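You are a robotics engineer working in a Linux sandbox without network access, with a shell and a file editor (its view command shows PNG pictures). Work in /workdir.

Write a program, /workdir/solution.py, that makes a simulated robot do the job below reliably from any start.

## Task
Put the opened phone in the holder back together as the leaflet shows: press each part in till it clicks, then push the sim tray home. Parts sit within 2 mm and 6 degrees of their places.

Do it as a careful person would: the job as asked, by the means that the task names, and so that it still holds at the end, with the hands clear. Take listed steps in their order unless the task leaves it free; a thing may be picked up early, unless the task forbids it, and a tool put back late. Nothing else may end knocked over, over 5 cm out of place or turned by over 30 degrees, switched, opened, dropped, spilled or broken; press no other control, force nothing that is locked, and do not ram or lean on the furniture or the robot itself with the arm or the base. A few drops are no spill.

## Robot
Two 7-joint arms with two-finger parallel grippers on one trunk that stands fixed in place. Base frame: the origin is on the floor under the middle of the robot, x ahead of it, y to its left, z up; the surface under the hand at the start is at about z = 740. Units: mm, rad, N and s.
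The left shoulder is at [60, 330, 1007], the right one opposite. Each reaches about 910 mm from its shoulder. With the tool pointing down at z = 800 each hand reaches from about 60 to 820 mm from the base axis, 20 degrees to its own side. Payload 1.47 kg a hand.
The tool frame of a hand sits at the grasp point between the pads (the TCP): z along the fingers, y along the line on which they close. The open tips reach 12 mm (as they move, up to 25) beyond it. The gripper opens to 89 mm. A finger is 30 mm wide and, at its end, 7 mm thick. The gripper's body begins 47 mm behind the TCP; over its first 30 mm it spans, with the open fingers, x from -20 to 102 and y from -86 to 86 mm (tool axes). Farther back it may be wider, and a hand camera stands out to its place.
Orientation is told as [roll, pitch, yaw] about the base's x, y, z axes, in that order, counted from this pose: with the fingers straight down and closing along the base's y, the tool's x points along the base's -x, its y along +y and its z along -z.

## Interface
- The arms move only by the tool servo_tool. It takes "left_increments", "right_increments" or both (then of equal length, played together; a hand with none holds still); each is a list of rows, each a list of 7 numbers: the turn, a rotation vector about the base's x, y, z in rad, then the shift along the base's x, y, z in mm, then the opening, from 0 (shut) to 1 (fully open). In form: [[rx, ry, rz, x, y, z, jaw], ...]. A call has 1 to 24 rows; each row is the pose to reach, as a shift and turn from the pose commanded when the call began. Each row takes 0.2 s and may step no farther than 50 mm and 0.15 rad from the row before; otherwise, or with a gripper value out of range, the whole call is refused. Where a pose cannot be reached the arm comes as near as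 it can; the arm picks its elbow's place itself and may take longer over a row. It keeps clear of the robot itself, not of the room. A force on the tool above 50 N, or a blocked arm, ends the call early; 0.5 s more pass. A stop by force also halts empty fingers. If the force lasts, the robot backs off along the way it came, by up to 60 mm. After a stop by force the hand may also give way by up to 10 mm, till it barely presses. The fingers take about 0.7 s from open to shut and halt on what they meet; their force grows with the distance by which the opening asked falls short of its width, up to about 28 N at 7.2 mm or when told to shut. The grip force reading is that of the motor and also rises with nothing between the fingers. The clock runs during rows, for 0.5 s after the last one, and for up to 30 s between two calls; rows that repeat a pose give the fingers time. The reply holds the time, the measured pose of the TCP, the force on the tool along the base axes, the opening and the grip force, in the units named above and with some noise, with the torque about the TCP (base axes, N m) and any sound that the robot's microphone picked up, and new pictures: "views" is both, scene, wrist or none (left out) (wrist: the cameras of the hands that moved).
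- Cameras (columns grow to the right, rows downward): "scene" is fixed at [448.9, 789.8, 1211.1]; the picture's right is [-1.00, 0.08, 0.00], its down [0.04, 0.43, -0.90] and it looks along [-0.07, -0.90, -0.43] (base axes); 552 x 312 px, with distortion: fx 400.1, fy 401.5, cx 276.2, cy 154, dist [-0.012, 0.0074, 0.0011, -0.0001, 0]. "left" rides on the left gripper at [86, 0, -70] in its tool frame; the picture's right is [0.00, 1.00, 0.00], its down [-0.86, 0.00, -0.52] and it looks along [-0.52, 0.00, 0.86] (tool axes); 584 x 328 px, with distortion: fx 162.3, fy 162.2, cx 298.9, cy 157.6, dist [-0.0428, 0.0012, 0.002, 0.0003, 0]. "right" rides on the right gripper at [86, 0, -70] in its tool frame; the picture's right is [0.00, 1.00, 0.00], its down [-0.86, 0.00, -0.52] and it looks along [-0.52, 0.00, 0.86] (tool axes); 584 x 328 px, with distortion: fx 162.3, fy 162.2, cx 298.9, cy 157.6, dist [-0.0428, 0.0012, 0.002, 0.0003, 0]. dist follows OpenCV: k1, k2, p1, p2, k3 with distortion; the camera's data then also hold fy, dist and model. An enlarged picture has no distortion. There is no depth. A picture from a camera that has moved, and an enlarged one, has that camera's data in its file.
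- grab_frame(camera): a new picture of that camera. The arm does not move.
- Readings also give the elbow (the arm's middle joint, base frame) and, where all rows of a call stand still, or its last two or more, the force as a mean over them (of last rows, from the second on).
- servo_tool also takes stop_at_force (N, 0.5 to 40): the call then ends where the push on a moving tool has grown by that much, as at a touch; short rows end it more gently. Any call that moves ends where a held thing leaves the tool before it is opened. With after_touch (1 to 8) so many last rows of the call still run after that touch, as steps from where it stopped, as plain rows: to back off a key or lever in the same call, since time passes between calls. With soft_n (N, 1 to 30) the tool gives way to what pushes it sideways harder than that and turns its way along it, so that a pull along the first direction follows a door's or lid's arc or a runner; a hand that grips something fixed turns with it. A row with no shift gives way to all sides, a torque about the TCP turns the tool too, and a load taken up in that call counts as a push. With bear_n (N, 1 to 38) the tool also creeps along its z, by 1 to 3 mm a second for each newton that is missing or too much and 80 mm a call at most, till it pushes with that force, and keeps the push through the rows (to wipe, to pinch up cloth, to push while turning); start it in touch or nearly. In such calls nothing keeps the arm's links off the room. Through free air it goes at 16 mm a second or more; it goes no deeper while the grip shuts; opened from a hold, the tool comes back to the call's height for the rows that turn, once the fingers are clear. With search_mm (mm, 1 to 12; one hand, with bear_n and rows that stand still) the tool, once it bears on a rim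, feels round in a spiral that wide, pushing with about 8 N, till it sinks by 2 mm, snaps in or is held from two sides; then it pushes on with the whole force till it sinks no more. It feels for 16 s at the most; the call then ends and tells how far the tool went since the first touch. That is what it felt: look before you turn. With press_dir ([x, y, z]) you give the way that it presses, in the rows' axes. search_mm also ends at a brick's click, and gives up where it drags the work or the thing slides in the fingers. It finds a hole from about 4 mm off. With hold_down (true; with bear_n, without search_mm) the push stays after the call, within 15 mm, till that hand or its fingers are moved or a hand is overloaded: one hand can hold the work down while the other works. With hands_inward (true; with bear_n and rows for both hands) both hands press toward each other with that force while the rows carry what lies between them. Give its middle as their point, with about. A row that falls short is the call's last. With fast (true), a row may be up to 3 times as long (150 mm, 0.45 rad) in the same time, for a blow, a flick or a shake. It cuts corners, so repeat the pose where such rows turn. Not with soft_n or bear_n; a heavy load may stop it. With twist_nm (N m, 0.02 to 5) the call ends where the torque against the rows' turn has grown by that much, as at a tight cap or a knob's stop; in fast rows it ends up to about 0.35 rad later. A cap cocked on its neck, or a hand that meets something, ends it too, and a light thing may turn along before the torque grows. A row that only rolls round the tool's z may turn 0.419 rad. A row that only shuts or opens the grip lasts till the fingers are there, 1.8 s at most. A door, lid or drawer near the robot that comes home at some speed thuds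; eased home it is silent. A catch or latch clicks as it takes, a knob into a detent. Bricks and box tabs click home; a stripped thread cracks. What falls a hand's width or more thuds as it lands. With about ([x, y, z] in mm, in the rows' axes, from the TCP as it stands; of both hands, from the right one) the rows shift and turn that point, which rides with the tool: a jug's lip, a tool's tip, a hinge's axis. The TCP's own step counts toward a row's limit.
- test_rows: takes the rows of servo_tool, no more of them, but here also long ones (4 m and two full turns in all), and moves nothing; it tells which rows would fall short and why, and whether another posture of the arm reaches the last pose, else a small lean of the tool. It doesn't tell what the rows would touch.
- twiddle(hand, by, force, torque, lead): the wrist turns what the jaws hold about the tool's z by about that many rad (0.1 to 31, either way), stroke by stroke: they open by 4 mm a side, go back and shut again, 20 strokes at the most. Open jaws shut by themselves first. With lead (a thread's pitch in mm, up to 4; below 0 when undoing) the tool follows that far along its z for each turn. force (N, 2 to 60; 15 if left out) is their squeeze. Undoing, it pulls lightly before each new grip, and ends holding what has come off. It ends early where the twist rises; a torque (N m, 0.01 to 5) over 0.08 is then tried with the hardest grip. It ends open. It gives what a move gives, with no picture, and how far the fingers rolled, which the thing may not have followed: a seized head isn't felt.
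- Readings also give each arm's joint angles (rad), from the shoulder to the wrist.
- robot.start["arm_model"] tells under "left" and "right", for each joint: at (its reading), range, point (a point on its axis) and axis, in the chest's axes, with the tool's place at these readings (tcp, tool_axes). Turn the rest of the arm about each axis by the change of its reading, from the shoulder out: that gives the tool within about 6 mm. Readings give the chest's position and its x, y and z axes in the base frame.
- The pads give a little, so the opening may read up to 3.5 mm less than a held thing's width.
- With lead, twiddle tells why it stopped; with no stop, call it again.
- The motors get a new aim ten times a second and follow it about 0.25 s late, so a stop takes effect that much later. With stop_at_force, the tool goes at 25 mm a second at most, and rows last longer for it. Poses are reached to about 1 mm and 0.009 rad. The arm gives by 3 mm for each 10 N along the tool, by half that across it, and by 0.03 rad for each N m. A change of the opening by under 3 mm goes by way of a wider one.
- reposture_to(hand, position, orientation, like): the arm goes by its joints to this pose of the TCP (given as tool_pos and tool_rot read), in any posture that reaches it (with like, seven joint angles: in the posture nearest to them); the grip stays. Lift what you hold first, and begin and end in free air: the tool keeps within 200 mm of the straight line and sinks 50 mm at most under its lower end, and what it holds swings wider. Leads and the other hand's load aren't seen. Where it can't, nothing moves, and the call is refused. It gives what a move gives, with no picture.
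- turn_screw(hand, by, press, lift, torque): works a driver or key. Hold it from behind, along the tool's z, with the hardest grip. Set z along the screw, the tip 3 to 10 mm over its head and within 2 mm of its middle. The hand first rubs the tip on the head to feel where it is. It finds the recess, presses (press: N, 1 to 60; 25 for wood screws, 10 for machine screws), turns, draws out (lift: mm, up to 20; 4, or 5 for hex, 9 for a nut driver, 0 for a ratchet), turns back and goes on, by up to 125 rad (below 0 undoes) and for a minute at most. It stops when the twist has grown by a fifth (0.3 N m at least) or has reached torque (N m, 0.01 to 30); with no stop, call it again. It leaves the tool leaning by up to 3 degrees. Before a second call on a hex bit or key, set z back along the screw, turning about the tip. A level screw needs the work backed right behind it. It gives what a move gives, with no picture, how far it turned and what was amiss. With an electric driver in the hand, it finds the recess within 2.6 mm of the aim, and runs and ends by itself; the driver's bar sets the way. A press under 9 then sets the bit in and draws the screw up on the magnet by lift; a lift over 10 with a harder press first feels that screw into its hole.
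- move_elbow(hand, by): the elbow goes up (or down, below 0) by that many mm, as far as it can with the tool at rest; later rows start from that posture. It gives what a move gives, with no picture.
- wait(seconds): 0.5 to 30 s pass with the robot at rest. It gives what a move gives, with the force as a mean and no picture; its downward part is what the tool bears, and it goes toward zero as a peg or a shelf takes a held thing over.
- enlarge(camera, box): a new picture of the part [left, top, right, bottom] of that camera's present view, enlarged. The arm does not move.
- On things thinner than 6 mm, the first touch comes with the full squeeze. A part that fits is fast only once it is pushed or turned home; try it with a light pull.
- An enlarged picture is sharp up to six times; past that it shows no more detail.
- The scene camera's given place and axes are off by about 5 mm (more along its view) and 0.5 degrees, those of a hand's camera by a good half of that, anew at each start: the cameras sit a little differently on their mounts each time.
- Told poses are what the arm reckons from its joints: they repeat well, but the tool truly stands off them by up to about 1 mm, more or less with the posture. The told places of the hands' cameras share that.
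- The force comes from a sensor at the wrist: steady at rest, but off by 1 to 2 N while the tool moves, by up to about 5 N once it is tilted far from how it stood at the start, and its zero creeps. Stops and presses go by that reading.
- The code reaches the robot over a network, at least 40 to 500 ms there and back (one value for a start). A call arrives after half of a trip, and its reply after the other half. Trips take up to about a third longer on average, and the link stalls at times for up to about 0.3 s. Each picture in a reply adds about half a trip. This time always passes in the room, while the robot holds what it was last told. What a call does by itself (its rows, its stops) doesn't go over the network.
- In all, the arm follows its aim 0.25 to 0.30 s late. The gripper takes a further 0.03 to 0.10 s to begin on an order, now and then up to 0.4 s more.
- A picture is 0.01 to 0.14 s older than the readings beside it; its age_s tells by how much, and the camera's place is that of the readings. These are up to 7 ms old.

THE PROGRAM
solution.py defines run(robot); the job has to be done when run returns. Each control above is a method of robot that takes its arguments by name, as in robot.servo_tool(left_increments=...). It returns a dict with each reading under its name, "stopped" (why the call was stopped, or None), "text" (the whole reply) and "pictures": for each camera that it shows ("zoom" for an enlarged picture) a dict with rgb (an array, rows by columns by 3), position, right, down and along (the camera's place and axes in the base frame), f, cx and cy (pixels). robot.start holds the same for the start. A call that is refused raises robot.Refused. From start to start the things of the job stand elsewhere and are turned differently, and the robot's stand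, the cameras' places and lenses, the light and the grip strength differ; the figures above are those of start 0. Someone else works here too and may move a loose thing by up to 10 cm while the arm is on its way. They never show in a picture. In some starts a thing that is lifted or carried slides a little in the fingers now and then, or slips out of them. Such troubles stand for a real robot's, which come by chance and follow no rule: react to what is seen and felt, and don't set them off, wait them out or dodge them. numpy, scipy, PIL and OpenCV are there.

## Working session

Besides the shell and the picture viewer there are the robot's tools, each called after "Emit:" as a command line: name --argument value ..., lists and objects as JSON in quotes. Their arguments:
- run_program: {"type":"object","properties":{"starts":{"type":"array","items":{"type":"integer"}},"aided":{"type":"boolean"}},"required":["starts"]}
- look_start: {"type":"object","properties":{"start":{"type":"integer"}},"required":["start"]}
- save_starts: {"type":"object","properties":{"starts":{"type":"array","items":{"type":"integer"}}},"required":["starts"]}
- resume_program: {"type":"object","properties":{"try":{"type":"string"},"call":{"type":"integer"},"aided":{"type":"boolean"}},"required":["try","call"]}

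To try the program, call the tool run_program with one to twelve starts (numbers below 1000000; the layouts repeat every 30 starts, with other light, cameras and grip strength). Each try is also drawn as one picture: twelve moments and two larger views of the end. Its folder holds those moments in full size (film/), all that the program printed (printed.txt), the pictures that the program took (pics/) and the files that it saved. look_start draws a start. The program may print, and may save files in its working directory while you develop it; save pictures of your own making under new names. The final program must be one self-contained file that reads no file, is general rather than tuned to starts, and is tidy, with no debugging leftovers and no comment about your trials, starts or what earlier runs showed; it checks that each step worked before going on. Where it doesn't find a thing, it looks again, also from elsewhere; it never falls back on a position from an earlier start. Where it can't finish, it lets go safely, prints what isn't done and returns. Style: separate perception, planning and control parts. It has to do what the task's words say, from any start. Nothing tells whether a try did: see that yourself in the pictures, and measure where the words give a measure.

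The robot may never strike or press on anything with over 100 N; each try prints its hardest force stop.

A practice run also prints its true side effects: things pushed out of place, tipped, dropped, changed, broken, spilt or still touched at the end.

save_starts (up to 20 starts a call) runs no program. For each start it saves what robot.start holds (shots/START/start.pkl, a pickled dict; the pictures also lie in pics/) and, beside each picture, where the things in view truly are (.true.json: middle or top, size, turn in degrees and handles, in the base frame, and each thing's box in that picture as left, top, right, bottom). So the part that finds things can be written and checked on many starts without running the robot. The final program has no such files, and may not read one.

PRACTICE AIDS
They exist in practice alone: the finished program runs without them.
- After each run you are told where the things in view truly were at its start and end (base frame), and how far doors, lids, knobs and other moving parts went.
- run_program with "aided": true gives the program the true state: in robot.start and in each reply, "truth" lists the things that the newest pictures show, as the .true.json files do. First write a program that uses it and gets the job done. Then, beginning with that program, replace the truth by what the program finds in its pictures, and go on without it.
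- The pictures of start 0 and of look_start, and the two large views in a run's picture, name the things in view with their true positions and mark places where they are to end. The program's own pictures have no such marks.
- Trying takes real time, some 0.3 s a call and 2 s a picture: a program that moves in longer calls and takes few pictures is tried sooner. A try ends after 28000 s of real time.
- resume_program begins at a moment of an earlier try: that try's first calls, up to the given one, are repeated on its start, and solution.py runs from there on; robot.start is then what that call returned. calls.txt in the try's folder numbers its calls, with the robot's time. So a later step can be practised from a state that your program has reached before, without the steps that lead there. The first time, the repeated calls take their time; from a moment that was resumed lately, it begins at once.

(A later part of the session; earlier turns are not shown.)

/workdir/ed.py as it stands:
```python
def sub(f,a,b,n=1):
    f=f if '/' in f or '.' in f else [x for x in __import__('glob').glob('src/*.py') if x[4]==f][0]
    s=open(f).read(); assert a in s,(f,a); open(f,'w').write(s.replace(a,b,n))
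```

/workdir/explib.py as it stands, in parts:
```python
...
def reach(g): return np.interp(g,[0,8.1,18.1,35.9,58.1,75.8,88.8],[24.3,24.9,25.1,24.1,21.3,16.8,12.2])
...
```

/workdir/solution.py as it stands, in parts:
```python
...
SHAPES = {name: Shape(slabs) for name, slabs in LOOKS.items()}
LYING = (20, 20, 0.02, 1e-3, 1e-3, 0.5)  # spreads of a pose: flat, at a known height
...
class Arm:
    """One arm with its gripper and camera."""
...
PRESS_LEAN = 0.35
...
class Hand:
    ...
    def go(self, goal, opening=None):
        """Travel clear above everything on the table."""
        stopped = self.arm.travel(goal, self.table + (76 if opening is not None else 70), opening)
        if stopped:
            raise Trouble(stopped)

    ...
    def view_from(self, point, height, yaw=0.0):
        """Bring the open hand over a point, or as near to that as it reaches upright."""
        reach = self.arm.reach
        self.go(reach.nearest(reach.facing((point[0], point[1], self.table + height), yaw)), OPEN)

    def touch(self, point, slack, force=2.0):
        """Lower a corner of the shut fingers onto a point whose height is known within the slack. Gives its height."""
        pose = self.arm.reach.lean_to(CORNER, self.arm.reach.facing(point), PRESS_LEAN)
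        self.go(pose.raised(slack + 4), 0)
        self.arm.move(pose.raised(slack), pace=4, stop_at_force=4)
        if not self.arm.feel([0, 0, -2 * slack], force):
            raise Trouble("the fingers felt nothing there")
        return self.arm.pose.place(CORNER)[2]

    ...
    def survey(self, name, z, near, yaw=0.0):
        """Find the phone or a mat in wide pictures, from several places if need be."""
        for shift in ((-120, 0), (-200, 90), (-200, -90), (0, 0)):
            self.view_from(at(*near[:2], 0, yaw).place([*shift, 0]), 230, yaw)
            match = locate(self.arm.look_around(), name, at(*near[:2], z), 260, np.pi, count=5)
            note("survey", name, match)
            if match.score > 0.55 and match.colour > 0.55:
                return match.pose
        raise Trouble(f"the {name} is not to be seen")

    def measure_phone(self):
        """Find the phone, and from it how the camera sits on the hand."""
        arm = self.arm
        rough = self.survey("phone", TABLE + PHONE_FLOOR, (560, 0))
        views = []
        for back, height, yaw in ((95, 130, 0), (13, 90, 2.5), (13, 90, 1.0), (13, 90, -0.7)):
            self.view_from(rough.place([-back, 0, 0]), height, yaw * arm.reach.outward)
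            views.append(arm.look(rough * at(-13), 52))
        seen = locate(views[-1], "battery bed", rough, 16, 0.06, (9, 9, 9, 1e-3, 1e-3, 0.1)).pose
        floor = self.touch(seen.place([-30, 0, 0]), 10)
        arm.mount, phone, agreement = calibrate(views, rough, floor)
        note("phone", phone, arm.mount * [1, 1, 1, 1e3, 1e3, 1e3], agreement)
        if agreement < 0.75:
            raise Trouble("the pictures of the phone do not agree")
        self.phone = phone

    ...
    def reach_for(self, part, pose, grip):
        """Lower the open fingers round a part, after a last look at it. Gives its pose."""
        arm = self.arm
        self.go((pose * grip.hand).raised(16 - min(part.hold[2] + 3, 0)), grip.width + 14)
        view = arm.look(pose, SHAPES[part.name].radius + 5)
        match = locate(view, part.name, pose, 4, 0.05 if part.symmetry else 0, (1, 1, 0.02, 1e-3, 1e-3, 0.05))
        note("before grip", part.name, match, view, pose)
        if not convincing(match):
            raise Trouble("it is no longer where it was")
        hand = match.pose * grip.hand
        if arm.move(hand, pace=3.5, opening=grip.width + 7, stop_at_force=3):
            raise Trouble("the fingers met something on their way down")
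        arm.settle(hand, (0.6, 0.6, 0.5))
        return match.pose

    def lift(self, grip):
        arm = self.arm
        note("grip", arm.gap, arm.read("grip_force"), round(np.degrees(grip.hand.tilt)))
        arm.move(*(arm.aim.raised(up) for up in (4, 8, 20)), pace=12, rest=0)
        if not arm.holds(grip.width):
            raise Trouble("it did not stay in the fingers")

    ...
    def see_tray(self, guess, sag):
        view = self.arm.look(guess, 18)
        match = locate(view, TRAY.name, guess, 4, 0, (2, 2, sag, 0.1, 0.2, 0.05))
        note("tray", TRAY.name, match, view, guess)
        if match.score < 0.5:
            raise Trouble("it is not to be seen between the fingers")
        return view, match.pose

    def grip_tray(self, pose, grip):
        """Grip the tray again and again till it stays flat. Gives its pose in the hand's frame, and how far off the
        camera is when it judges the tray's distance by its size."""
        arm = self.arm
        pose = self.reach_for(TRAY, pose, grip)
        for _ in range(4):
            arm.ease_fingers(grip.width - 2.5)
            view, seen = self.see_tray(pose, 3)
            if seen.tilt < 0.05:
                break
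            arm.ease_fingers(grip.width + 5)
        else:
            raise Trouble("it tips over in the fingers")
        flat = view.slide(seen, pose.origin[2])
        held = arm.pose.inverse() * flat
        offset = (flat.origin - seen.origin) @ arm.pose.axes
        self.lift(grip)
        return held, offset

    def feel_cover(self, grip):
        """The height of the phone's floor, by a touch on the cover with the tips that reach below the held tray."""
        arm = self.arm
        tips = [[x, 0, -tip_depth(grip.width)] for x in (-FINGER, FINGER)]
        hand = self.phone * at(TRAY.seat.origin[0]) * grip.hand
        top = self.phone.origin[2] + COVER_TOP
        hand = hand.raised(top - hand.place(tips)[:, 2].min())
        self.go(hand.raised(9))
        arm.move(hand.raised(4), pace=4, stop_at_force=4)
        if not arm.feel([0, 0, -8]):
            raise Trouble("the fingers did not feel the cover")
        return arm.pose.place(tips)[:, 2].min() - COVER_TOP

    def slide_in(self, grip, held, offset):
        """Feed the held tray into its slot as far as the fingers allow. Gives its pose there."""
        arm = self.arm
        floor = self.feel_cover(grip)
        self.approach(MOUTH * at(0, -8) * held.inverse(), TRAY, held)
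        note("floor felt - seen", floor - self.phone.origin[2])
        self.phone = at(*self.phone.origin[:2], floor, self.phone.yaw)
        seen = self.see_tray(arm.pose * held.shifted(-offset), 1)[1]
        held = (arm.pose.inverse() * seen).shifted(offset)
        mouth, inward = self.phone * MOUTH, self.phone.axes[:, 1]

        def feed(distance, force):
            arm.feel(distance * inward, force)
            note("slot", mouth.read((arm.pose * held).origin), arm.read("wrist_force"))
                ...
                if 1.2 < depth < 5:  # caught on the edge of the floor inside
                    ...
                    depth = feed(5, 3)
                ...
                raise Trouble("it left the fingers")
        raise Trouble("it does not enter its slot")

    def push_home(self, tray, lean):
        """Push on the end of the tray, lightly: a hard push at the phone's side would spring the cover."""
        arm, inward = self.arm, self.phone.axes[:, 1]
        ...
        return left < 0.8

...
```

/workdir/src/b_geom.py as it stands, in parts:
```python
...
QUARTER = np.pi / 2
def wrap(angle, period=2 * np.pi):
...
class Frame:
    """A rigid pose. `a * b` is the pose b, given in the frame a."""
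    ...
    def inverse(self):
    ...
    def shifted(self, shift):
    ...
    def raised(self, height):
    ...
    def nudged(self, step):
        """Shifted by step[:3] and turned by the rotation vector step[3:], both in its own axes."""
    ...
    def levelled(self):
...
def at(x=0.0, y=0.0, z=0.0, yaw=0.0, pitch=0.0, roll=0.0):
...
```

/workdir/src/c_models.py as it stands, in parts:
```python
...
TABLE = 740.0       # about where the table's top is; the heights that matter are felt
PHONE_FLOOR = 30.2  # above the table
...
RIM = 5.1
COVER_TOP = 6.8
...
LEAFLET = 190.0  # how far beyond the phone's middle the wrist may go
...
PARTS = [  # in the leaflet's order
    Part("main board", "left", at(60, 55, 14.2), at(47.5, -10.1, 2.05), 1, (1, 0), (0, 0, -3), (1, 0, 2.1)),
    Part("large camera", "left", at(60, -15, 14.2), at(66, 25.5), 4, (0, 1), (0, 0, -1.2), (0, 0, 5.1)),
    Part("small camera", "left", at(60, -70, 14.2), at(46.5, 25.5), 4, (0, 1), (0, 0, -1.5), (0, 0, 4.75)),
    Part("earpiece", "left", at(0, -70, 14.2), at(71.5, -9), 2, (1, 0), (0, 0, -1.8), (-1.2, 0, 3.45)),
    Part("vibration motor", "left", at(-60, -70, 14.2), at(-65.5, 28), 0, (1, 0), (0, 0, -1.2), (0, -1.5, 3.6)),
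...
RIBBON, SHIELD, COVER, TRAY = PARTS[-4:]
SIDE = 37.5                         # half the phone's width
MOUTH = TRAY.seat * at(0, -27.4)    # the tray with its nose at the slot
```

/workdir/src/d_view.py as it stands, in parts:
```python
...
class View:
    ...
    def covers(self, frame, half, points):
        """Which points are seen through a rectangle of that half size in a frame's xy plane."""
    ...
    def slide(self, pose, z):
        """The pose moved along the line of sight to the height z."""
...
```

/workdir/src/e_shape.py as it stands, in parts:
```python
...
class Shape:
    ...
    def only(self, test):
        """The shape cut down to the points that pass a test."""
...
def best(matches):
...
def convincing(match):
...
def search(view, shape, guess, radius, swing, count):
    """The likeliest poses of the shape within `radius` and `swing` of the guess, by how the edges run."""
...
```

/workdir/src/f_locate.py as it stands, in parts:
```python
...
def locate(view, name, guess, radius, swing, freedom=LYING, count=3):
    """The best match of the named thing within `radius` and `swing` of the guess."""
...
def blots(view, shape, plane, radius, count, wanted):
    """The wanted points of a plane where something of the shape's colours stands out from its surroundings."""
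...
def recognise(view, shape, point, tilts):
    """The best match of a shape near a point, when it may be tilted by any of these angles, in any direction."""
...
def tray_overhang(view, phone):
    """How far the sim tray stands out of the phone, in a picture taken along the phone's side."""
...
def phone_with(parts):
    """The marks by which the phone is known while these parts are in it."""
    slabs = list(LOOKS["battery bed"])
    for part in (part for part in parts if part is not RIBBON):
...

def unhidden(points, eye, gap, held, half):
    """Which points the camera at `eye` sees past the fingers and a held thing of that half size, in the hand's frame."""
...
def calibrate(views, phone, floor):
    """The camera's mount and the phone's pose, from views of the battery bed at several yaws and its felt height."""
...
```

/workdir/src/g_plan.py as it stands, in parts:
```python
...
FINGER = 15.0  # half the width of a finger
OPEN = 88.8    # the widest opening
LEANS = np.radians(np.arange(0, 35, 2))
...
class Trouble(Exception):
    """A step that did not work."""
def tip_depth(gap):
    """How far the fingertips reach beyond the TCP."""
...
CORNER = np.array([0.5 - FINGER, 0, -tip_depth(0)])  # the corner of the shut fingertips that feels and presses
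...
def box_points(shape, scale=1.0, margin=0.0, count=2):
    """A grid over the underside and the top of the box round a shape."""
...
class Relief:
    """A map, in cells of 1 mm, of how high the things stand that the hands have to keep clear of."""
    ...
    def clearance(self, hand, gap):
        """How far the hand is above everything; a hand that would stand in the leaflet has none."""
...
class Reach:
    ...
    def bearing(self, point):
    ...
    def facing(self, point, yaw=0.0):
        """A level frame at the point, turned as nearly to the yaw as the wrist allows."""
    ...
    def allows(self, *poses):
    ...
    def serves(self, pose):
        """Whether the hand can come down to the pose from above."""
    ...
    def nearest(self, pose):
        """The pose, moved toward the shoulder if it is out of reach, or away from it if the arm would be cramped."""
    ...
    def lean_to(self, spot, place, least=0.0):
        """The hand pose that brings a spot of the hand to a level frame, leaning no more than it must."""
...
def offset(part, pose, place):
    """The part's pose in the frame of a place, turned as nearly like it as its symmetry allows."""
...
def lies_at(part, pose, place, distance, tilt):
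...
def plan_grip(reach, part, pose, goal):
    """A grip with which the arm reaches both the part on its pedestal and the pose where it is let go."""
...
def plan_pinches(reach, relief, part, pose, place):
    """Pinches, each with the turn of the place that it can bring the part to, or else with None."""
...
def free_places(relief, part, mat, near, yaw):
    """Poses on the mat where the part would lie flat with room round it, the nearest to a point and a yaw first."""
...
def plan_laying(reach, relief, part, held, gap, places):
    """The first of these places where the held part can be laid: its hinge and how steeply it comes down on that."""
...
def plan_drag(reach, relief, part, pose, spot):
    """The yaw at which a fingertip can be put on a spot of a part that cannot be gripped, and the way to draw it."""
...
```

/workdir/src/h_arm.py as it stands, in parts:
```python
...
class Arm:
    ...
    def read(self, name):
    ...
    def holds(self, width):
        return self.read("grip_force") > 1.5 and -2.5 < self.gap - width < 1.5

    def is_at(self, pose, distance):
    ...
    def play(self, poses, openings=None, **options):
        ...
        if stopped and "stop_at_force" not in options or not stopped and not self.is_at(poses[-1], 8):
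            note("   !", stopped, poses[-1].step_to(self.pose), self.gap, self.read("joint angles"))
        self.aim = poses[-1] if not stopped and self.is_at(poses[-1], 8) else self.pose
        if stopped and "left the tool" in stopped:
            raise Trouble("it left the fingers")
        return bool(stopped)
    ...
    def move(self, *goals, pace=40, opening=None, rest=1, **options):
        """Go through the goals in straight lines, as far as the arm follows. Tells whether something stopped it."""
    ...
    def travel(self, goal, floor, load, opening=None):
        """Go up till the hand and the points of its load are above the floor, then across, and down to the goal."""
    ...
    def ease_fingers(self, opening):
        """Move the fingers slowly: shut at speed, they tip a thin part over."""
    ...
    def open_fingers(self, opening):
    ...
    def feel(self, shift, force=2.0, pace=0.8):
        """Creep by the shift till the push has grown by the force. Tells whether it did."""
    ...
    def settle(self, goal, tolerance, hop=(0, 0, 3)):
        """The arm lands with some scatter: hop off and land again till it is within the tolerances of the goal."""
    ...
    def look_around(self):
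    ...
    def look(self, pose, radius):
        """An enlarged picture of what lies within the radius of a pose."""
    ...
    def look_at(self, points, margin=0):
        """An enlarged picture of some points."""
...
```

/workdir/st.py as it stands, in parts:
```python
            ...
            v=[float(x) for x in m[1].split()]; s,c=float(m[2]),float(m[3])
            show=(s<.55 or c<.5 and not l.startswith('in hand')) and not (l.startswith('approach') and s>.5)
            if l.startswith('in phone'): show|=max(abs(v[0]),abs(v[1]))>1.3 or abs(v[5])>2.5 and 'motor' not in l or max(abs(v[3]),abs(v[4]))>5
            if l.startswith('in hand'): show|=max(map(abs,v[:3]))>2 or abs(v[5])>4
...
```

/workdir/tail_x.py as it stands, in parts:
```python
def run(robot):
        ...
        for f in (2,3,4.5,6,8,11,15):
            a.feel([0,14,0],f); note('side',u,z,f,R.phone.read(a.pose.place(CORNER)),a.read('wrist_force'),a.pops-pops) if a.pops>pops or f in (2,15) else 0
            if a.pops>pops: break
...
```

```bash
cd /workdir && python - <<'EOF'
from ed import sub
sub('g','''        for lean in LEANS:
            outward = at(yaw=self.bearing(place.origin) - place.yaw)
            for tilt in (at(pitch=-max(lean, least)), outward * at(pitch=-lean) * outward.inverse() * at(pitch=-least)):
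                pose = place * tilt * at(*-np.array(spot))
                if self.serves(pose):
                    return pose
''','''        toward = at(yaw=0 if least else self.bearing(place.origin) - place.yaw)
        for lean in np.maximum(LEANS, least):
            pose = place * toward * at(pitch=-lean) * toward.inverse() * at(*-np.array(spot))
            if self.serves(pose):
                return pose
''')
sub('g','''        """The hand pose that brings a spot of the hand to a level frame, leaning no more than it must."""''',
'''        """The hand pose that brings a spot of the hand to a level frame, leaning outward no more than it must.

        A hand that is to lean by some least angle leans about its closing line alone.
        """''')
sub('g','''    stances = [reach.facing(spot, quarter * QUARTER) for quarter in range(4)]
    stance = max(stances, key=lambda place: min(relief.clearance(place * at(pitch=-0.35) * at(*-CORNER), 0), 1))
    return stance.yaw, shift''','''    hands = [reach.facing(spot, quarter * QUARTER) * at(pitch=-PRESS_LEAN) * at(*-CORNER) for quarter in range(4)]
    return max(hands, key=lambda hand: (reach.serves(hand), min(relief.clearance(hand, 0), 1))).yaw, shift''')
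sub('g','''PINCH_LEANS =''','''PRESS_LEAN = 0.35
PINCH_LEANS =''')
EOF
cat > src/i_job.py <<'EOF'


# ---------------------------------------------------------------------------------------------------------------------
# The job: finding things
# ---------------------------------------------------------------------------------------------------------------------

TILTS = (0.5, 0.95, 1.45)
MISS = {}


def note(*words):
    pass


class Finder:
    """Finds things with one arm. The two arms reckon places a little differently, so each keeps its own measurements."""

    def __init__(self, robot, side, progress):
        self.arm, self.progress = Arm(robot, side, progress), progress
        self.reach = self.arm.reach
        self.rest = self.reach.facing((540, 450 * self.reach.outward, TABLE + 170))
        self.phone = self.mat = None
        self.part = None  # the part being worked on
        self.held = None  # its pose in the hand's frame, while it is held

    @property
    def table(self):
        return TABLE if self.phone is None else self.phone.origin[2] - PHONE_FLOOR

    @property
    def shape(self):
        return SHAPES[self.part.name]

    @property
    def seat(self):
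        return self.phone * self.part.seat

    def relief(self):
        return Relief(self.phone, self.mat, self.arm.side, self.progress.fitted, PARTS[PARTS.index(self.part) + 1:])

    def go(self, goal, opening=None):
        """Travel clear above everything on the table."""
        load = [self.held.place(box_points(self.shape))] if self.held else []
        self.arm.travel(goal, self.table + (43 if load else 51), load, opening)

    def park(self):
        self.go(self.rest, OPEN)

    def view_from(self, point, height, yaw=0.0):
        """Bring the open hand over a point, or as near to that as it reaches upright."""
        self.go(self.reach.nearest(self.reach.facing((point[0], point[1], self.table + height), yaw)), OPEN)

    def face(self, point, distance, yaw=0.0):
        """Point the open hand at a point, from that far above it."""
        self.go(self.reach.lean_to((0, 0, -distance), self.reach.facing(point, yaw)), OPEN)

    def touch(self, point, slack, force=2.0, yaw=0.0):
        """Lower a corner of the shut fingers onto a point whose height is known within the slack. Gives its height."""
        pose = self.reach.lean_to(CORNER, self.reach.facing(point, yaw), PRESS_LEAN)
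        self.go(pose.raised(slack + 6), 0)
        self.arm.move(pose.raised(slack), pace=4, stop_at_force=4)
        if not self.arm.feel([0, 0, -2 * slack], force):
            raise Trouble("the fingers felt nothing there")
        return self.arm.pose.place(CORNER)[2]

    def survey(self, name, z, near, yaw=0.0):
        """Find the phone or a mat in wide pictures, from several places if need be."""
        centre = near
        for shift in ((-120, 0), (-120, 0), (-200, 90), (-200, -90), (0, 0), (-60, 120), (-60, -120)):
            self.view_from(at(*centre[:2], 0, yaw).place([*shift, 0]), 230, yaw)
            match = locate(self.arm.look_around(), name, at(*near[:2], z), 260, np.pi, count=5)
            note("survey", name, match)
            if match.score > 0.55 and match.colour > 0.55:
                return match.pose
            centre = match.pose.origin if centre is near else near
        raise Trouble(f"the {name} is not to be seen")

    def measure_phone(self):
        """Find the phone, and from it how the camera sits on the hand."""
        arm = self.arm
        for swing in (0, 0.25, -0.25):
            rough = self.progress.phone = self.survey("phone", TABLE + PHONE_FLOOR, self.progress.phone.origin)
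            views = []
            for back, height, yaw in ((95, 130, 0), (13, 90, 2.5), (13, 90, 1.0), (13, 90, -0.7)):
                self.view_from(rough.place([-back, 0, 0]), height, (yaw + swing) * self.reach.outward)
                views.append(arm.look(rough * at(-13), 52))
            seen = locate(views[-1], "battery bed", rough, 16, 0.06, (9, 9, 9, 1e-3, 1e-3, 0.1)).pose
            mount, phone, agreement = calibrate(views, rough, self.touch(seen.place([-30, 0, 0]), 10))
            note("phone", phone, mount * [1, 1, 1, 1e3, 1e3, 1e3], agreement)
            if agreement > 0.75:
                arm.mount, self.phone = mount, phone
                return
        raise Trouble("the pictures of the phone do not agree")

    def marks_in_sight(self, hand, part, gap):
        """The phone's marks that are not hidden with the hand and the part at these poses in the phone's frame."""
        marks, eye = phone_with(self.progress.fitted), self.arm.eye.nudged(self.arm.mount).origin
        half = self.shape.body.length / 2, self.shape.body.width / 2
        shown = marks.only(lambda points: unhidden(hand.read(points), eye, gap, hand.inverse() * part, half))
        return shown if len(shown.points) > 0.3 * len(marks.points) else None

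    def refresh_phone(self, marks):
        """Measure the phone anew, since the arm's reckoning shifts with its posture. Tells whether it was seen."""
        view = self.arm.look_at(self.phone.place(marks.outline), 8)
        starts = [self.phone * at(u, v) for u, v in ((0, 0), (2.5, 0), (-2.5, 0), (0, 2.5), (0, -2.5))]
        match = max((fit([view], marks, start, self.phone, (3, 3, 3, 0.003, 0.003, 0.01)) for start in starts),
                    key=lambda match: match.score)
        note("approach", self.part.name, match, view, self.phone, dict(shown=marks.outline, n=len(self.progress.fitted)), self.arm.read("joint angles")[:3])
        if match.score > 0.5:
            self.phone = match.pose.levelled()
        return match.score > 0.5

    def inspect(self, guess):
        """Look closely at the part's pedestal, and feel how high the part lies. Gives its pose, or None."""
        part = self.part
        self.face(guess.origin, 55)
        view = self.arm.look(guess, self.shape.radius + 10)
        match = locate(view, part.name, guess, 10, 0.12 if part.symmetry else 0, (20, 20, 1, 1e-3, 1e-3, 0.5))
        note("inspect", part.name, match, view, guess)
        if not convincing(match):
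            return None
        pose = view.slide(match.pose, self.touch(match.pose.place(part.crown), 4.5) - part.crown[2])
        note("felt", pose.origin[2] - self.table, "seen", match.pose.origin[2] - self.table)
        pose = fit([view], self.shape, pose, pose, LYING).pose
        self.mat = self.mat.shifted(pose.origin - guess.origin)
        return pose

    def find_on_mat(self):
        """The pose of the part on its pedestal, or None. Where it is not, the mat may have been moved."""
        pose = self.mat and self.inspect(self.mat * self.part.rest)
        if pose is None:
            last = self.mat or self.phone.shifted([0, 240 * self.reach.outward, 0])
            seen = self.survey(f"{self.arm.side} mat", self.table, last.origin, QUARTER * self.reach.outward)
            self.mat = seen * at(yaw=wrap(seen.yaw - last.yaw, QUARTER) + last.yaw - seen.yaw)
            pose = self.inspect(self.mat * self.part.rest)
        return pose

    def find_in_phone(self, yaw):
        """The pose of the part where it lies over its place with about that yaw, or None."""
        self.face(self.seat.origin, 55)
        guess = (self.seat * at(yaw=yaw - self.seat.yaw)).raised(1.2)
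        view = self.arm.look(guess, self.shape.radius + 8)
        match = locate(view, self.part.name, guess, 6, 0.15 if self.part.symmetry else 0, (5, 5, 0.4, 0.08, 0.08, 0.2))
        note("in phone", self.part.name, match, view, guess)
        return match.pose if convincing(match) else None

    def suspects(self, view, point, radius):
        """Points round a point where the part may lie: outside the phone first, then inside."""
        def outside(points):
            taken = [view.covers(self.phone.raised(z), (88, 47), points) for z in (-15, RIM)]
            for part in PARTS[PARTS.index(self.part) + 1:]:
                if part.side == self.arm.side:
                    taken.append(view.covers(self.mat * part.rest, abs(SHAPES[part.name].points).max(0) + 4, points))
            return ~np.any(taken, axis=0) & (self.phone.read(points)[..., 0] < LEAFLET - 40)

        yield from blots(view, self.shape, at(*point[:2], self.table + 9), radius, 4, outside)
        inside = self.phone.raised(4)
        if np.hypot(*(point - inside.origin)[:2]) < radius + 80:
            yield from (pose.origin for pose in search(view, self.shape, inside, 85, np.pi, 3))
            yield from blots(view, self.shape, inside, 85, 2, lambda points: view.covers(inside, (80, 39), points))

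    def confirm(self, shape, pose):
        """Look closely at what may be the shape, from two sides. Gives its pose, or None if it is something else."""
        toward = np.arctan2(*-pose.axes[1::-1, 2]) if pose.tilt > 0.5 else 0.7 * self.reach.outward
        views = []
        for swing in (-0.7, 0.7):
            self.face(pose.origin, 55, toward + swing)
            views.append(self.arm.look(at(*pose.origin), shape.radius + 14))
            starts = [pose, *search(views[-1], shape, pose, 14, 0.2, 2)]
            match = best(fit(views[-1:], shape, start, start, LOOSE, (14, 8, 4, 3)) for start in starts)
            note("confirm", self.part.name, match, views[-1], pose, dict(under=shape is not self.shape))
            if not convincing(match):
                return None
            pose = match.pose
        match = fit(views, shape, pose, pose, LOOSE, (20, 14, 8, 5, 3, 3))
        note("* both", self.part.name, match, match.pose.origin[2] - self.table, np.degrees(match.pose.tilt))
        return match.pose if convincing(match) else None

    def hunt(self, point):
        """Look for the part round a point, from one side after another and ever more widely; it may lie anyhow."""
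        underside, doubts = self.shape.underside(), []
        for yaw, radius in ((0, 100), (1, 100), (2, 100), (0, 190), (1, 190), (3, 130)):
            self.face([*point[:2], self.table], 1.5 * radius, yaw * QUARTER * self.reach.outward)
            view = self.arm.look(at(*point[:2], self.table), radius)
            note("hunt", self.part.name, view)
            sightings = []
            for spot in self.suspects(view, point, radius):
                close = self.arm.look(at(*spot), self.shape.radius + 14)
                match = recognise(close, self.shape, spot, [0])
                if match.score < 0.85:
                    match = best([match, recognise(close, self.shape, spot, TILTS)])
                    doubts.append(recognise(close, underside, spot, [0, *TILTS[:2]]))
                    note("suspect under", self.part.name, doubts[-1])
                note("suspect", self.part.name, match, close)
                sightings.append(match)
                if match.score > 0.85 and convincing(match):
                    break
            for shape, side, matches in ((self.shape, at(), sightings), (underside, OVER, doubts if yaw else [])):
                match = best(matches) if matches else None
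                pose = match and match.score > 0.7 and convincing(match) and self.confirm(shape, match.pose)
                if pose:
                    return pose * side
                matches[:] = [other for other in matches if other is not match]
        raise Trouble("it is nowhere to be seen")

    def see_in_hand(self, grip):
        """See how the part sits between the fingers. It may have slid down in them."""
        if not self.arm.holds(grip.width):
            raise Trouble("it left the fingers")
        guess = self.arm.pose * self.held
        view = self.arm.look(guess, self.shape.radius + 6)
        along = 1.5 - abs(self.held.axes[1, :2])
        firm, slid = (locate(view, self.part.name, guess, 5, 0, (*along * give, 0.7 * give, 0.1, 0.1, 0.02)) for give in (1, 4))
        match = slid if slid.score > firm.score + 0.08 else firm
        note("in hand", self.part.name, match, view, guess, "slid" * (match is slid))
        if match.score > 0.5:
            self.held = self.arm.pose.inverse() * match.pose
EOF
cat > src/j_fit.py <<'EOF'


# ---------------------------------------------------------------------------------------------------------------------
# The job: handling the parts
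# ---------------------------------------------------------------------------------------------------------------------

SQUEEZE = {"battery": 3.5, "cover": 4}
ATTEMPTS = 14


class Handler(Finder):
    """Grips, carries, lays down, draws along and presses the part."""

    def reach_for(self, pose, grip):
        """Lower the open fingers round the part, after a last look at it. Gives its pose."""
        arm, part = self.arm, self.part
        up = np.cross(np.cross((pose * grip.hand).axes[:, 1], [0, 0, 1]), (pose * grip.hand).axes[:, 1])
        rise = 16 - min(part.hold[2] + 3, 0) + self.shape.radius * np.sin(pose.tilt)
        self.go((pose * grip.hand).shifted(rise * up), grip.width + 14)
        view = arm.look(at(*pose.origin), self.shape.radius + 5)
        match = locate(view, part.name, pose, 4, 0.05 if part.symmetry else 0, (1, 1, 0.02, 1e-3, 1e-3, 0.05))
        note("before grip", part.name, match, view, pose)
        if convincing(match):
            pose = match.pose
        elif not grip.slack:
            raise Trouble("it is no longer where it was")
        hand = pose * grip.hand
        if arm.move(hand.shifted(up * (grip.slack and grip.slack + 2)), pace=3.5, opening=grip.width + 7, stop_at_force=3):
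            raise Trouble("the fingers met something on their way down")
        if grip.slack:
            arm.feel(hand.origin - arm.aim.origin)
            note("* pinch short by", (arm.pose.origin - hand.origin) @ up, "slack", grip.slack)
        else:
            arm.settle(hand, (0.6, 0.6, 0.5))
        return pose

    def lift(self, grip, held):
        arm = self.arm
        note("grip", arm.gap, arm.read("grip_force"), round(np.degrees(grip.hand.tilt)))
        self.held = held
        arm.move(*(arm.aim.raised(up) for up in (4, 8, 20)), pace=12, rest=0)
        if not arm.holds(grip.width):
            raise Trouble("it did not stay in the fingers")

    def pick(self, pose, grip):
        pose = self.reach_for(pose, grip)
        self.arm.ease_fingers(grip.width - (3.5 if grip.slack else SQUEEZE.get(self.part.name, 2.5)))
        held = self.arm.pose.inverse() * pose
        held.origin[1] = grip.hand.inverse().origin[1]
        self.lift(grip, held)

    def release(self):
        arm = self.arm
        self.held = None
        arm.open_fingers(arm.gap + 5)
        arm.move(arm.aim.raised(4), arm.aim.raised(30), pace=16)

    def approach(self, hand):
        """Carry the part to a hand pose in the phone's frame, and measure the phone from there or from a little aside."""
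        for aside in (0, 30, 60, 90, 120):
            stand = hand.shifted([0, aside * self.reach.outward, aside / 4])
            marks = self.marks_in_sight(stand, stand * self.held, self.arm.gap)
            if marks and self.reach.allows(self.phone * stand):
                self.go(self.phone * stand)
                if self.refresh_phone(marks):
                    break
        if not self.arm.is_at(self.phone * hand, 6):
            self.go(self.phone * hand)

    def set_down(self, grip, place):
        """Line the held part up over a place, lower it till it or the fingers touch, and let it go."""
        arm = self.arm
        self.see_in_hand(grip)
        now = arm.pose * self.held
        over = at(*place.origin[:2], now.origin[2] - 3, place.yaw)
        hand = over * self.held.inverse()
        if now.tilt < 0.06 or not self.reach.allows(hand, hand.raised(-10)):
            hand = over * now.levelled().inverse() * arm.pose
        arm.move(hand, pace=4, stop_at_force=4)
        aim = hand
        for _ in range(4):
            touched = arm.feel([0, 0, place.origin[2] - (arm.pose * self.held).origin[2] - 3], 1.5)
            miss = (arm.pose.origin - hand.origin) * [1, 1, 0]
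            note("down", touched, miss, (arm.pose * self.held).origin[2] - place.origin[2])
            if not arm.holds(grip.width):
                raise Trouble("it left the fingers")
            if np.linalg.norm(miss) < 0.4:
                break
            aim = aim.shifted(-0.3 * miss)
            arm.move(Frame([*aim.origin[:2], arm.pose.origin[2] + 3], hand.axes), pace=4)
        self.release()

    def lay_down(self):
        """Lay the held part right side up on a free spot of the mat. One that the hand cannot turn that far is stood
        on its edge and swung over on it."""
        arm, relief = self.arm, self.relief()
        places = free_places(relief, self.part, self.mat, arm.pose.origin, self.seat.yaw)
        place, hinge, angle = plan_laying(self.reach, relief, self.part, self.held, arm.gap, places)
        steep = place * hinge * at(pitch=angle)
        hand = steep * hinge.inverse() * self.held.inverse()
        note("* lay down", place, np.degrees(angle), "hand", hand, np.degrees(hand.tilt))
        self.go(hand.raised(14))
        arm.move(hand.raised(7), pace=4, stop_at_force=4)
        arm.feel([0, 0, -12], 1.5)
        if angle > 0.6:
            pinch = min(([x, 0, -tip_depth(arm.gap)] for x in (-FINGER, FINGER)),
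                        key=lambda corner: np.linalg.norm(corner - self.held.origin))
            lever = steep.read(hand.place(pinch))
            arc = [(place * hinge * at(pitch=a)).place(lever) - steep.place(lever) for a in np.linspace(angle, 0.6, 9)]
            note("* arc", lever, arm.pose.origin - hand.origin)
            self.held = None
            arm.move(*(arm.aim.shifted(shift).raised(-1.5) for shift in arc), pace=3, stop_at_force=15)
        self.release()

    def drag(self, spot, motion, yaw=0.0):
        """Put a fingertip on a spot of the part and draw the part along by a level motion."""
        arm = self.arm
        self.touch(spot, 4.5, 2, yaw)
        pressed = arm.aim.raised(-1.4)
        arm.move(pressed, motion * pressed, pace=1.5, stop_at_force=15)
        note("* dragged", (motion * pressed).origin - pressed.origin, arm.read("wrist_force"))
        arm.move(arm.aim.raised(3), arm.aim.raised(14), pace=11, rest=0)

    def press(self, part):
        """Press on a part in the phone, harder each time, till it clicks."""
        arm, owed = self.arm, self.progress.owed
        crown = (self.phone * part.seat).place(part.crown)
        height = self.touch(crown + [0, 0, 1], 4, 3)
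        note("press", 3, height - crown[2], self.progress.owed)
        for force in (5, 9, 15):
            if self.progress.owed < max(owed, 1):
                break
            arm.feel([0, 0, -3 - 0.7 * force], force)
            note("press", force, arm.pose.place(CORNER)[2] - crown[2], self.progress.owed)
        arm.move(arm.aim.raised(12), pace=6, rest=0)

    def let_go(self):
        """After a mishap, empty the hand where that does no harm."""
        arm = self.arm
        if self.held and arm.read("grip_force") > 1.5 and arm.gap > 3:
            try:
                return self.lay_down()
            except Trouble:
                arm.feel([0, 0, self.table - arm.pose.origin[2]], 2, 4)
        self.held = None
        arm.move(arm.aim.raised(2), opening=arm.gap + 5, rest=3)


class Fitter(Handler):
    """Brings one part after another home, whatever happens to it on the way."""

    def fit(self, part):
        self.part, self.whereabouts, failures = part, None, 0
        self.progress.owed += part is not TRAY
        for _ in range(ATTEMPTS):
            try:
                if self.advance(self.find(), failures):
                    self.progress.fitted.append(part)
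                    return
                failures = 0
            except Trouble as trouble:
                note("RETRY", trouble)
                reason, failures = trouble, failures + 1
                if self.held:
                    self.whereabouts = self.arm.pose.levelled()
                self.let_go()
        raise Trouble(reason if failures else "it does not come to lie as it should")

    def find(self):
        """The part's pose. `whereabouts` is where it was last, once it has been moved."""
        if self.whereabouts is None:
            pose = self.find_on_mat() or self.hunt((self.mat * self.part.rest).origin)
        else:
            near = self.part is not TRAY and np.hypot(*(self.whereabouts.origin - self.seat.origin)[:2]) < 1
            pose = near and self.find_in_phone(self.whereabouts.yaw) or self.hunt(self.whereabouts.origin)
        self.whereabouts = pose
        return pose

    def advance(self, pose, failures):
        """Take the next step with the part at that pose, another one after each failure. Tells whether it is home."""
        part = self.part
        if part is not TRAY and lies_at(part, pose, self.seat, 6, 0.35) and failures % 3 != 2:
            return self.bed_in(pose, 0.6 if failures else 1.5)
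        rest = self.mat * part.rest
        if lies_at(part, pose, rest, 5, 0.08) and abs(pose.origin[2] - rest.origin[2]) < 3 and failures % 3 != 2:
            pose = rest * offset(part, pose, rest)
            if part is TRAY:
                return self.fit_tray(pose)
            plans = [(plan_grip(self.reach, part, pose, self.seat), self.seat)]
        else:
            plans = plan_pinches(self.reach, self.relief(), part, pose, rest if part is TRAY else self.seat)
        if not plans or failures % 4 == 3:
            spot = pose.place(box_points(self.shape, 0)).max(0) if pose.tilt > 0.1 else pose.place(part.crown)
            yaw, shift = plan_drag(self.reach, self.relief(), part, pose, spot)
            self.drag(spot, at(*shift), yaw)
            return False
        grip, place = plans[failures % len(plans)]
        if grip.slack:
            note("* pinch", len(plans), np.degrees((pose * grip.hand).tilt), pose * grip.hand, "to", place)
        self.pick(pose, grip)
        self.deliver(grip, place)
        return False

    def deliver(self, grip, place):
        """Take the held part to its place in the phone, or the sim tray to its pedestal, or lay it down."""
        if place is None:
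            self.lay_down()
            self.whereabouts = self.arm.pose.levelled()
        elif self.part is TRAY:
            self.go((place * grip.hand).raised(14))
            self.set_down(grip, place)
            self.whereabouts = None
        else:
            seat = self.phone.inverse() * place
            self.approach((seat * grip.hand).raised(14))
            self.set_down(grip, self.phone * seat * at(*MISS.pop(self.part.name, ())))
            self.whereabouts = self.phone * seat

    def bed_in(self, pose, tolerance):
        """Draw a part that lies over its place into it, and press it. Tells whether it is home."""
        part = self.part
        local = offset(part, pose, self.seat).levelled()
        self.whereabouts = at(*self.seat.origin, pose.yaw - local.yaw)
        if np.hypot(*local.origin[:2]) + abs(local.yaw) * self.shape.radius / 2 > tolerance and self.progress.owed > 0:
            now = self.seat * local
            self.drag(now.place(part.crown), self.seat * at(z=local.origin[2]) * now.inverse())
        self.press(part)
        self.refasten()
        if self.progress.owed > 0:
            raise Trouble("it does not click")
        return True

    def refasten(self):
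        """Press again what has been heard to spring out."""
        for part in reversed(self.progress.fitted):
            if self.progress.pops and self.progress.owed > 0:
                self.press(part)

    # --- the sim tray

    def see_tray(self, guess, sag):
        view = self.arm.look(guess, 18)
        match = locate(view, TRAY.name, guess, 4, 0, (2, 2, sag, 0.1, 0.2, 0.05))
        note("tray", TRAY.name, match, view, guess)
        if match.score < 0.5:
            raise Trouble("it is not to be seen between the fingers")
        return view, match.pose

    def grip_tray(self, pose, grip):
        """Grip the tray again and again till it stays flat, and lift it.

        Gives how far off the camera is when it judges the tray's distance by its size.
        """
        arm = self.arm
        pose = self.reach_for(pose, grip)
        for _ in range(4):
            arm.ease_fingers(grip.width - 2.5)
            view, seen = self.see_tray(pose, 3)
            if seen.tilt < 0.05:
                flat = view.slide(seen, pose.origin[2])
                bias = (flat.origin - seen.origin) @ arm.pose.axes
                self.lift(grip, arm.pose.inverse() * flat)
                return bias
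            arm.ease_fingers(grip.width + 5)
        raise Trouble("it tips over in the fingers")

    def feel_cover(self, grip):
        """The height of the phone's floor, by a touch on the cover with the tips that reach below the held tray."""
        arm = self.arm
        tips = [[x, 0, -tip_depth(grip.width)] for x in (-FINGER, FINGER)]
        hand = self.phone * at(TRAY.seat.origin[0]) * grip.hand
        hand = hand.raised(self.phone.origin[2] + COVER_TOP - hand.place(tips)[:, 2].min())
        self.go(hand.raised(9))
        arm.move(hand.raised(4), pace=4, stop_at_force=4)
        if not arm.feel([0, 0, -8]):
            raise Trouble("the fingers did not feel the cover")
        return arm.pose.place(tips)[:, 2].min() - COVER_TOP

    def slide_in(self, grip, bias):
        """Feed the held tray into its slot till the fingers are nearly at the phone. Gives its pose there."""
        def feed(distance, force):
            arm.feel(distance * inward, force)
            note("slot", mouth.read((arm.pose * self.held).origin), arm.read("wrist_force"))
            return mouth.read((arm.pose * self.held).origin)[1]

        arm = self.arm
        floor = self.feel_cover(grip)
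        self.approach(MOUTH * at(0, -8) * self.held.inverse())
        note("floor felt - seen", floor - self.phone.origin[2])
        self.phone = at(*self.phone.origin[:2], floor, self.phone.yaw)
        seen = self.see_tray(arm.pose * self.held.shifted(-bias), 1)[1]
        self.held = (arm.pose.inverse() * seen).shifted(bias)
        mouth, inward = self.phone * MOUTH, self.phone.axes[:, 1]
        for height in (0, 0.4, -0.4, 0.8, -0.8, 1.2, -1.2, 1.7, -1.7):
            hand = mouth * at(0, -4, height) * self.held.inverse()
            arm.move(hand, pace=4)
            arm.settle(hand, (0.35, 1, 0.2), hop=-3 * inward)
            depth = feed(11, 1.5)
            for _ in range(2):
                if 1.2 < depth < 5:  # caught on the edge of the floor inside
                    arm.move(arm.aim.shifted(-0.7 * inward).raised(0.35))
                    depth = feed(5, 3)
            if depth > 5 and feed(13.5 - depth, 3) > 10:
                return arm.pose * self.held
            arm.move(arm.aim.shifted(-(mouth.read((arm.pose * self.held).origin)[1] + 4) * inward), pace=3)
            if not arm.holds(grip.width):
                raise Trouble("it left the fingers")
        raise Trouble("it does not enter its slot")

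    def push_tray(self, height, lean, force):
        """Push on the end of the tray, lightly: a hard push at the phone's side would spring the cover."""
        arm, inward = self.arm, self.phone.axes[:, 1]
        self.go(self.phone * at(TRAY.seat.origin[0], -SIDE - 24, height, -QUARTER, max(lean, 0.3)) * at(*-CORNER), 0)
        arm.feel(27 * inward, force, 1.2)
        note("pushed", -SIDE - self.phone.read(arm.pose.place(CORNER))[1], self.phone.read(arm.pose.place(CORNER))[2] - height)
        arm.move(arm.aim.shifted(-20 * inward), pace=8)

    def see_overhang(self):
        slot = self.phone * at(TRAY.seat.origin[0], -SIDE - 8)
        self.face(slot.origin, 55)
        view = self.arm.look(slot, 24)
        note("* overhang", "-", view, tray_overhang(view, self.phone), dict(phone=(self.phone.origin, self.phone.axes)))
        return tray_overhang(view, self.phone)

    def fit_tray(self, pose):
        arm = self.arm
        grip = plan_grip(self.reach, TRAY, pose, self.phone * MOUTH * at(0, 15))
        tray = self.slide_in(grip, self.grip_tray(pose, grip))
        height, self.held, self.whereabouts = self.phone.read(tray.origin)[2] - 0.3, None, tray
        arm.ease_fingers(grip.width + 8)
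        arm.move(*(arm.aim.shifted(-back * self.phone.axes[:, 1]) for back in (6, 20)), pace=8)
        if self.see_overhang() < 6:
            raise Trouble("it did not stay in its slot")
        for force, lower in ((3, 0), (3, 0.7), (4, 0), (6, 0.7), (9, 0)):
            self.refasten()
            self.push_tray(height - lower, grip.hand.tilt, force)
            if self.see_overhang() < 0.8 and self.progress.owed <= 0:
                return True
        raise Trouble("it does not go home")
EOF
python - <<'EOF'
from ed import sub
sub('h','''self.phone, self.fitted, self.owed = at(560, 0), [], 0''','''self.phone, self.fitted = at(560, 0), []
        self.owed = self.pops = 0''')
sub('h','''        self.owed += sounds''','''        self.pops += sounds.count("pop")
        self.owed += sounds''')
EOF
python -c "import core_dev"; grep -n "white_of\|^def \|^class " src/*.py | wc -l
```

```text
46
```

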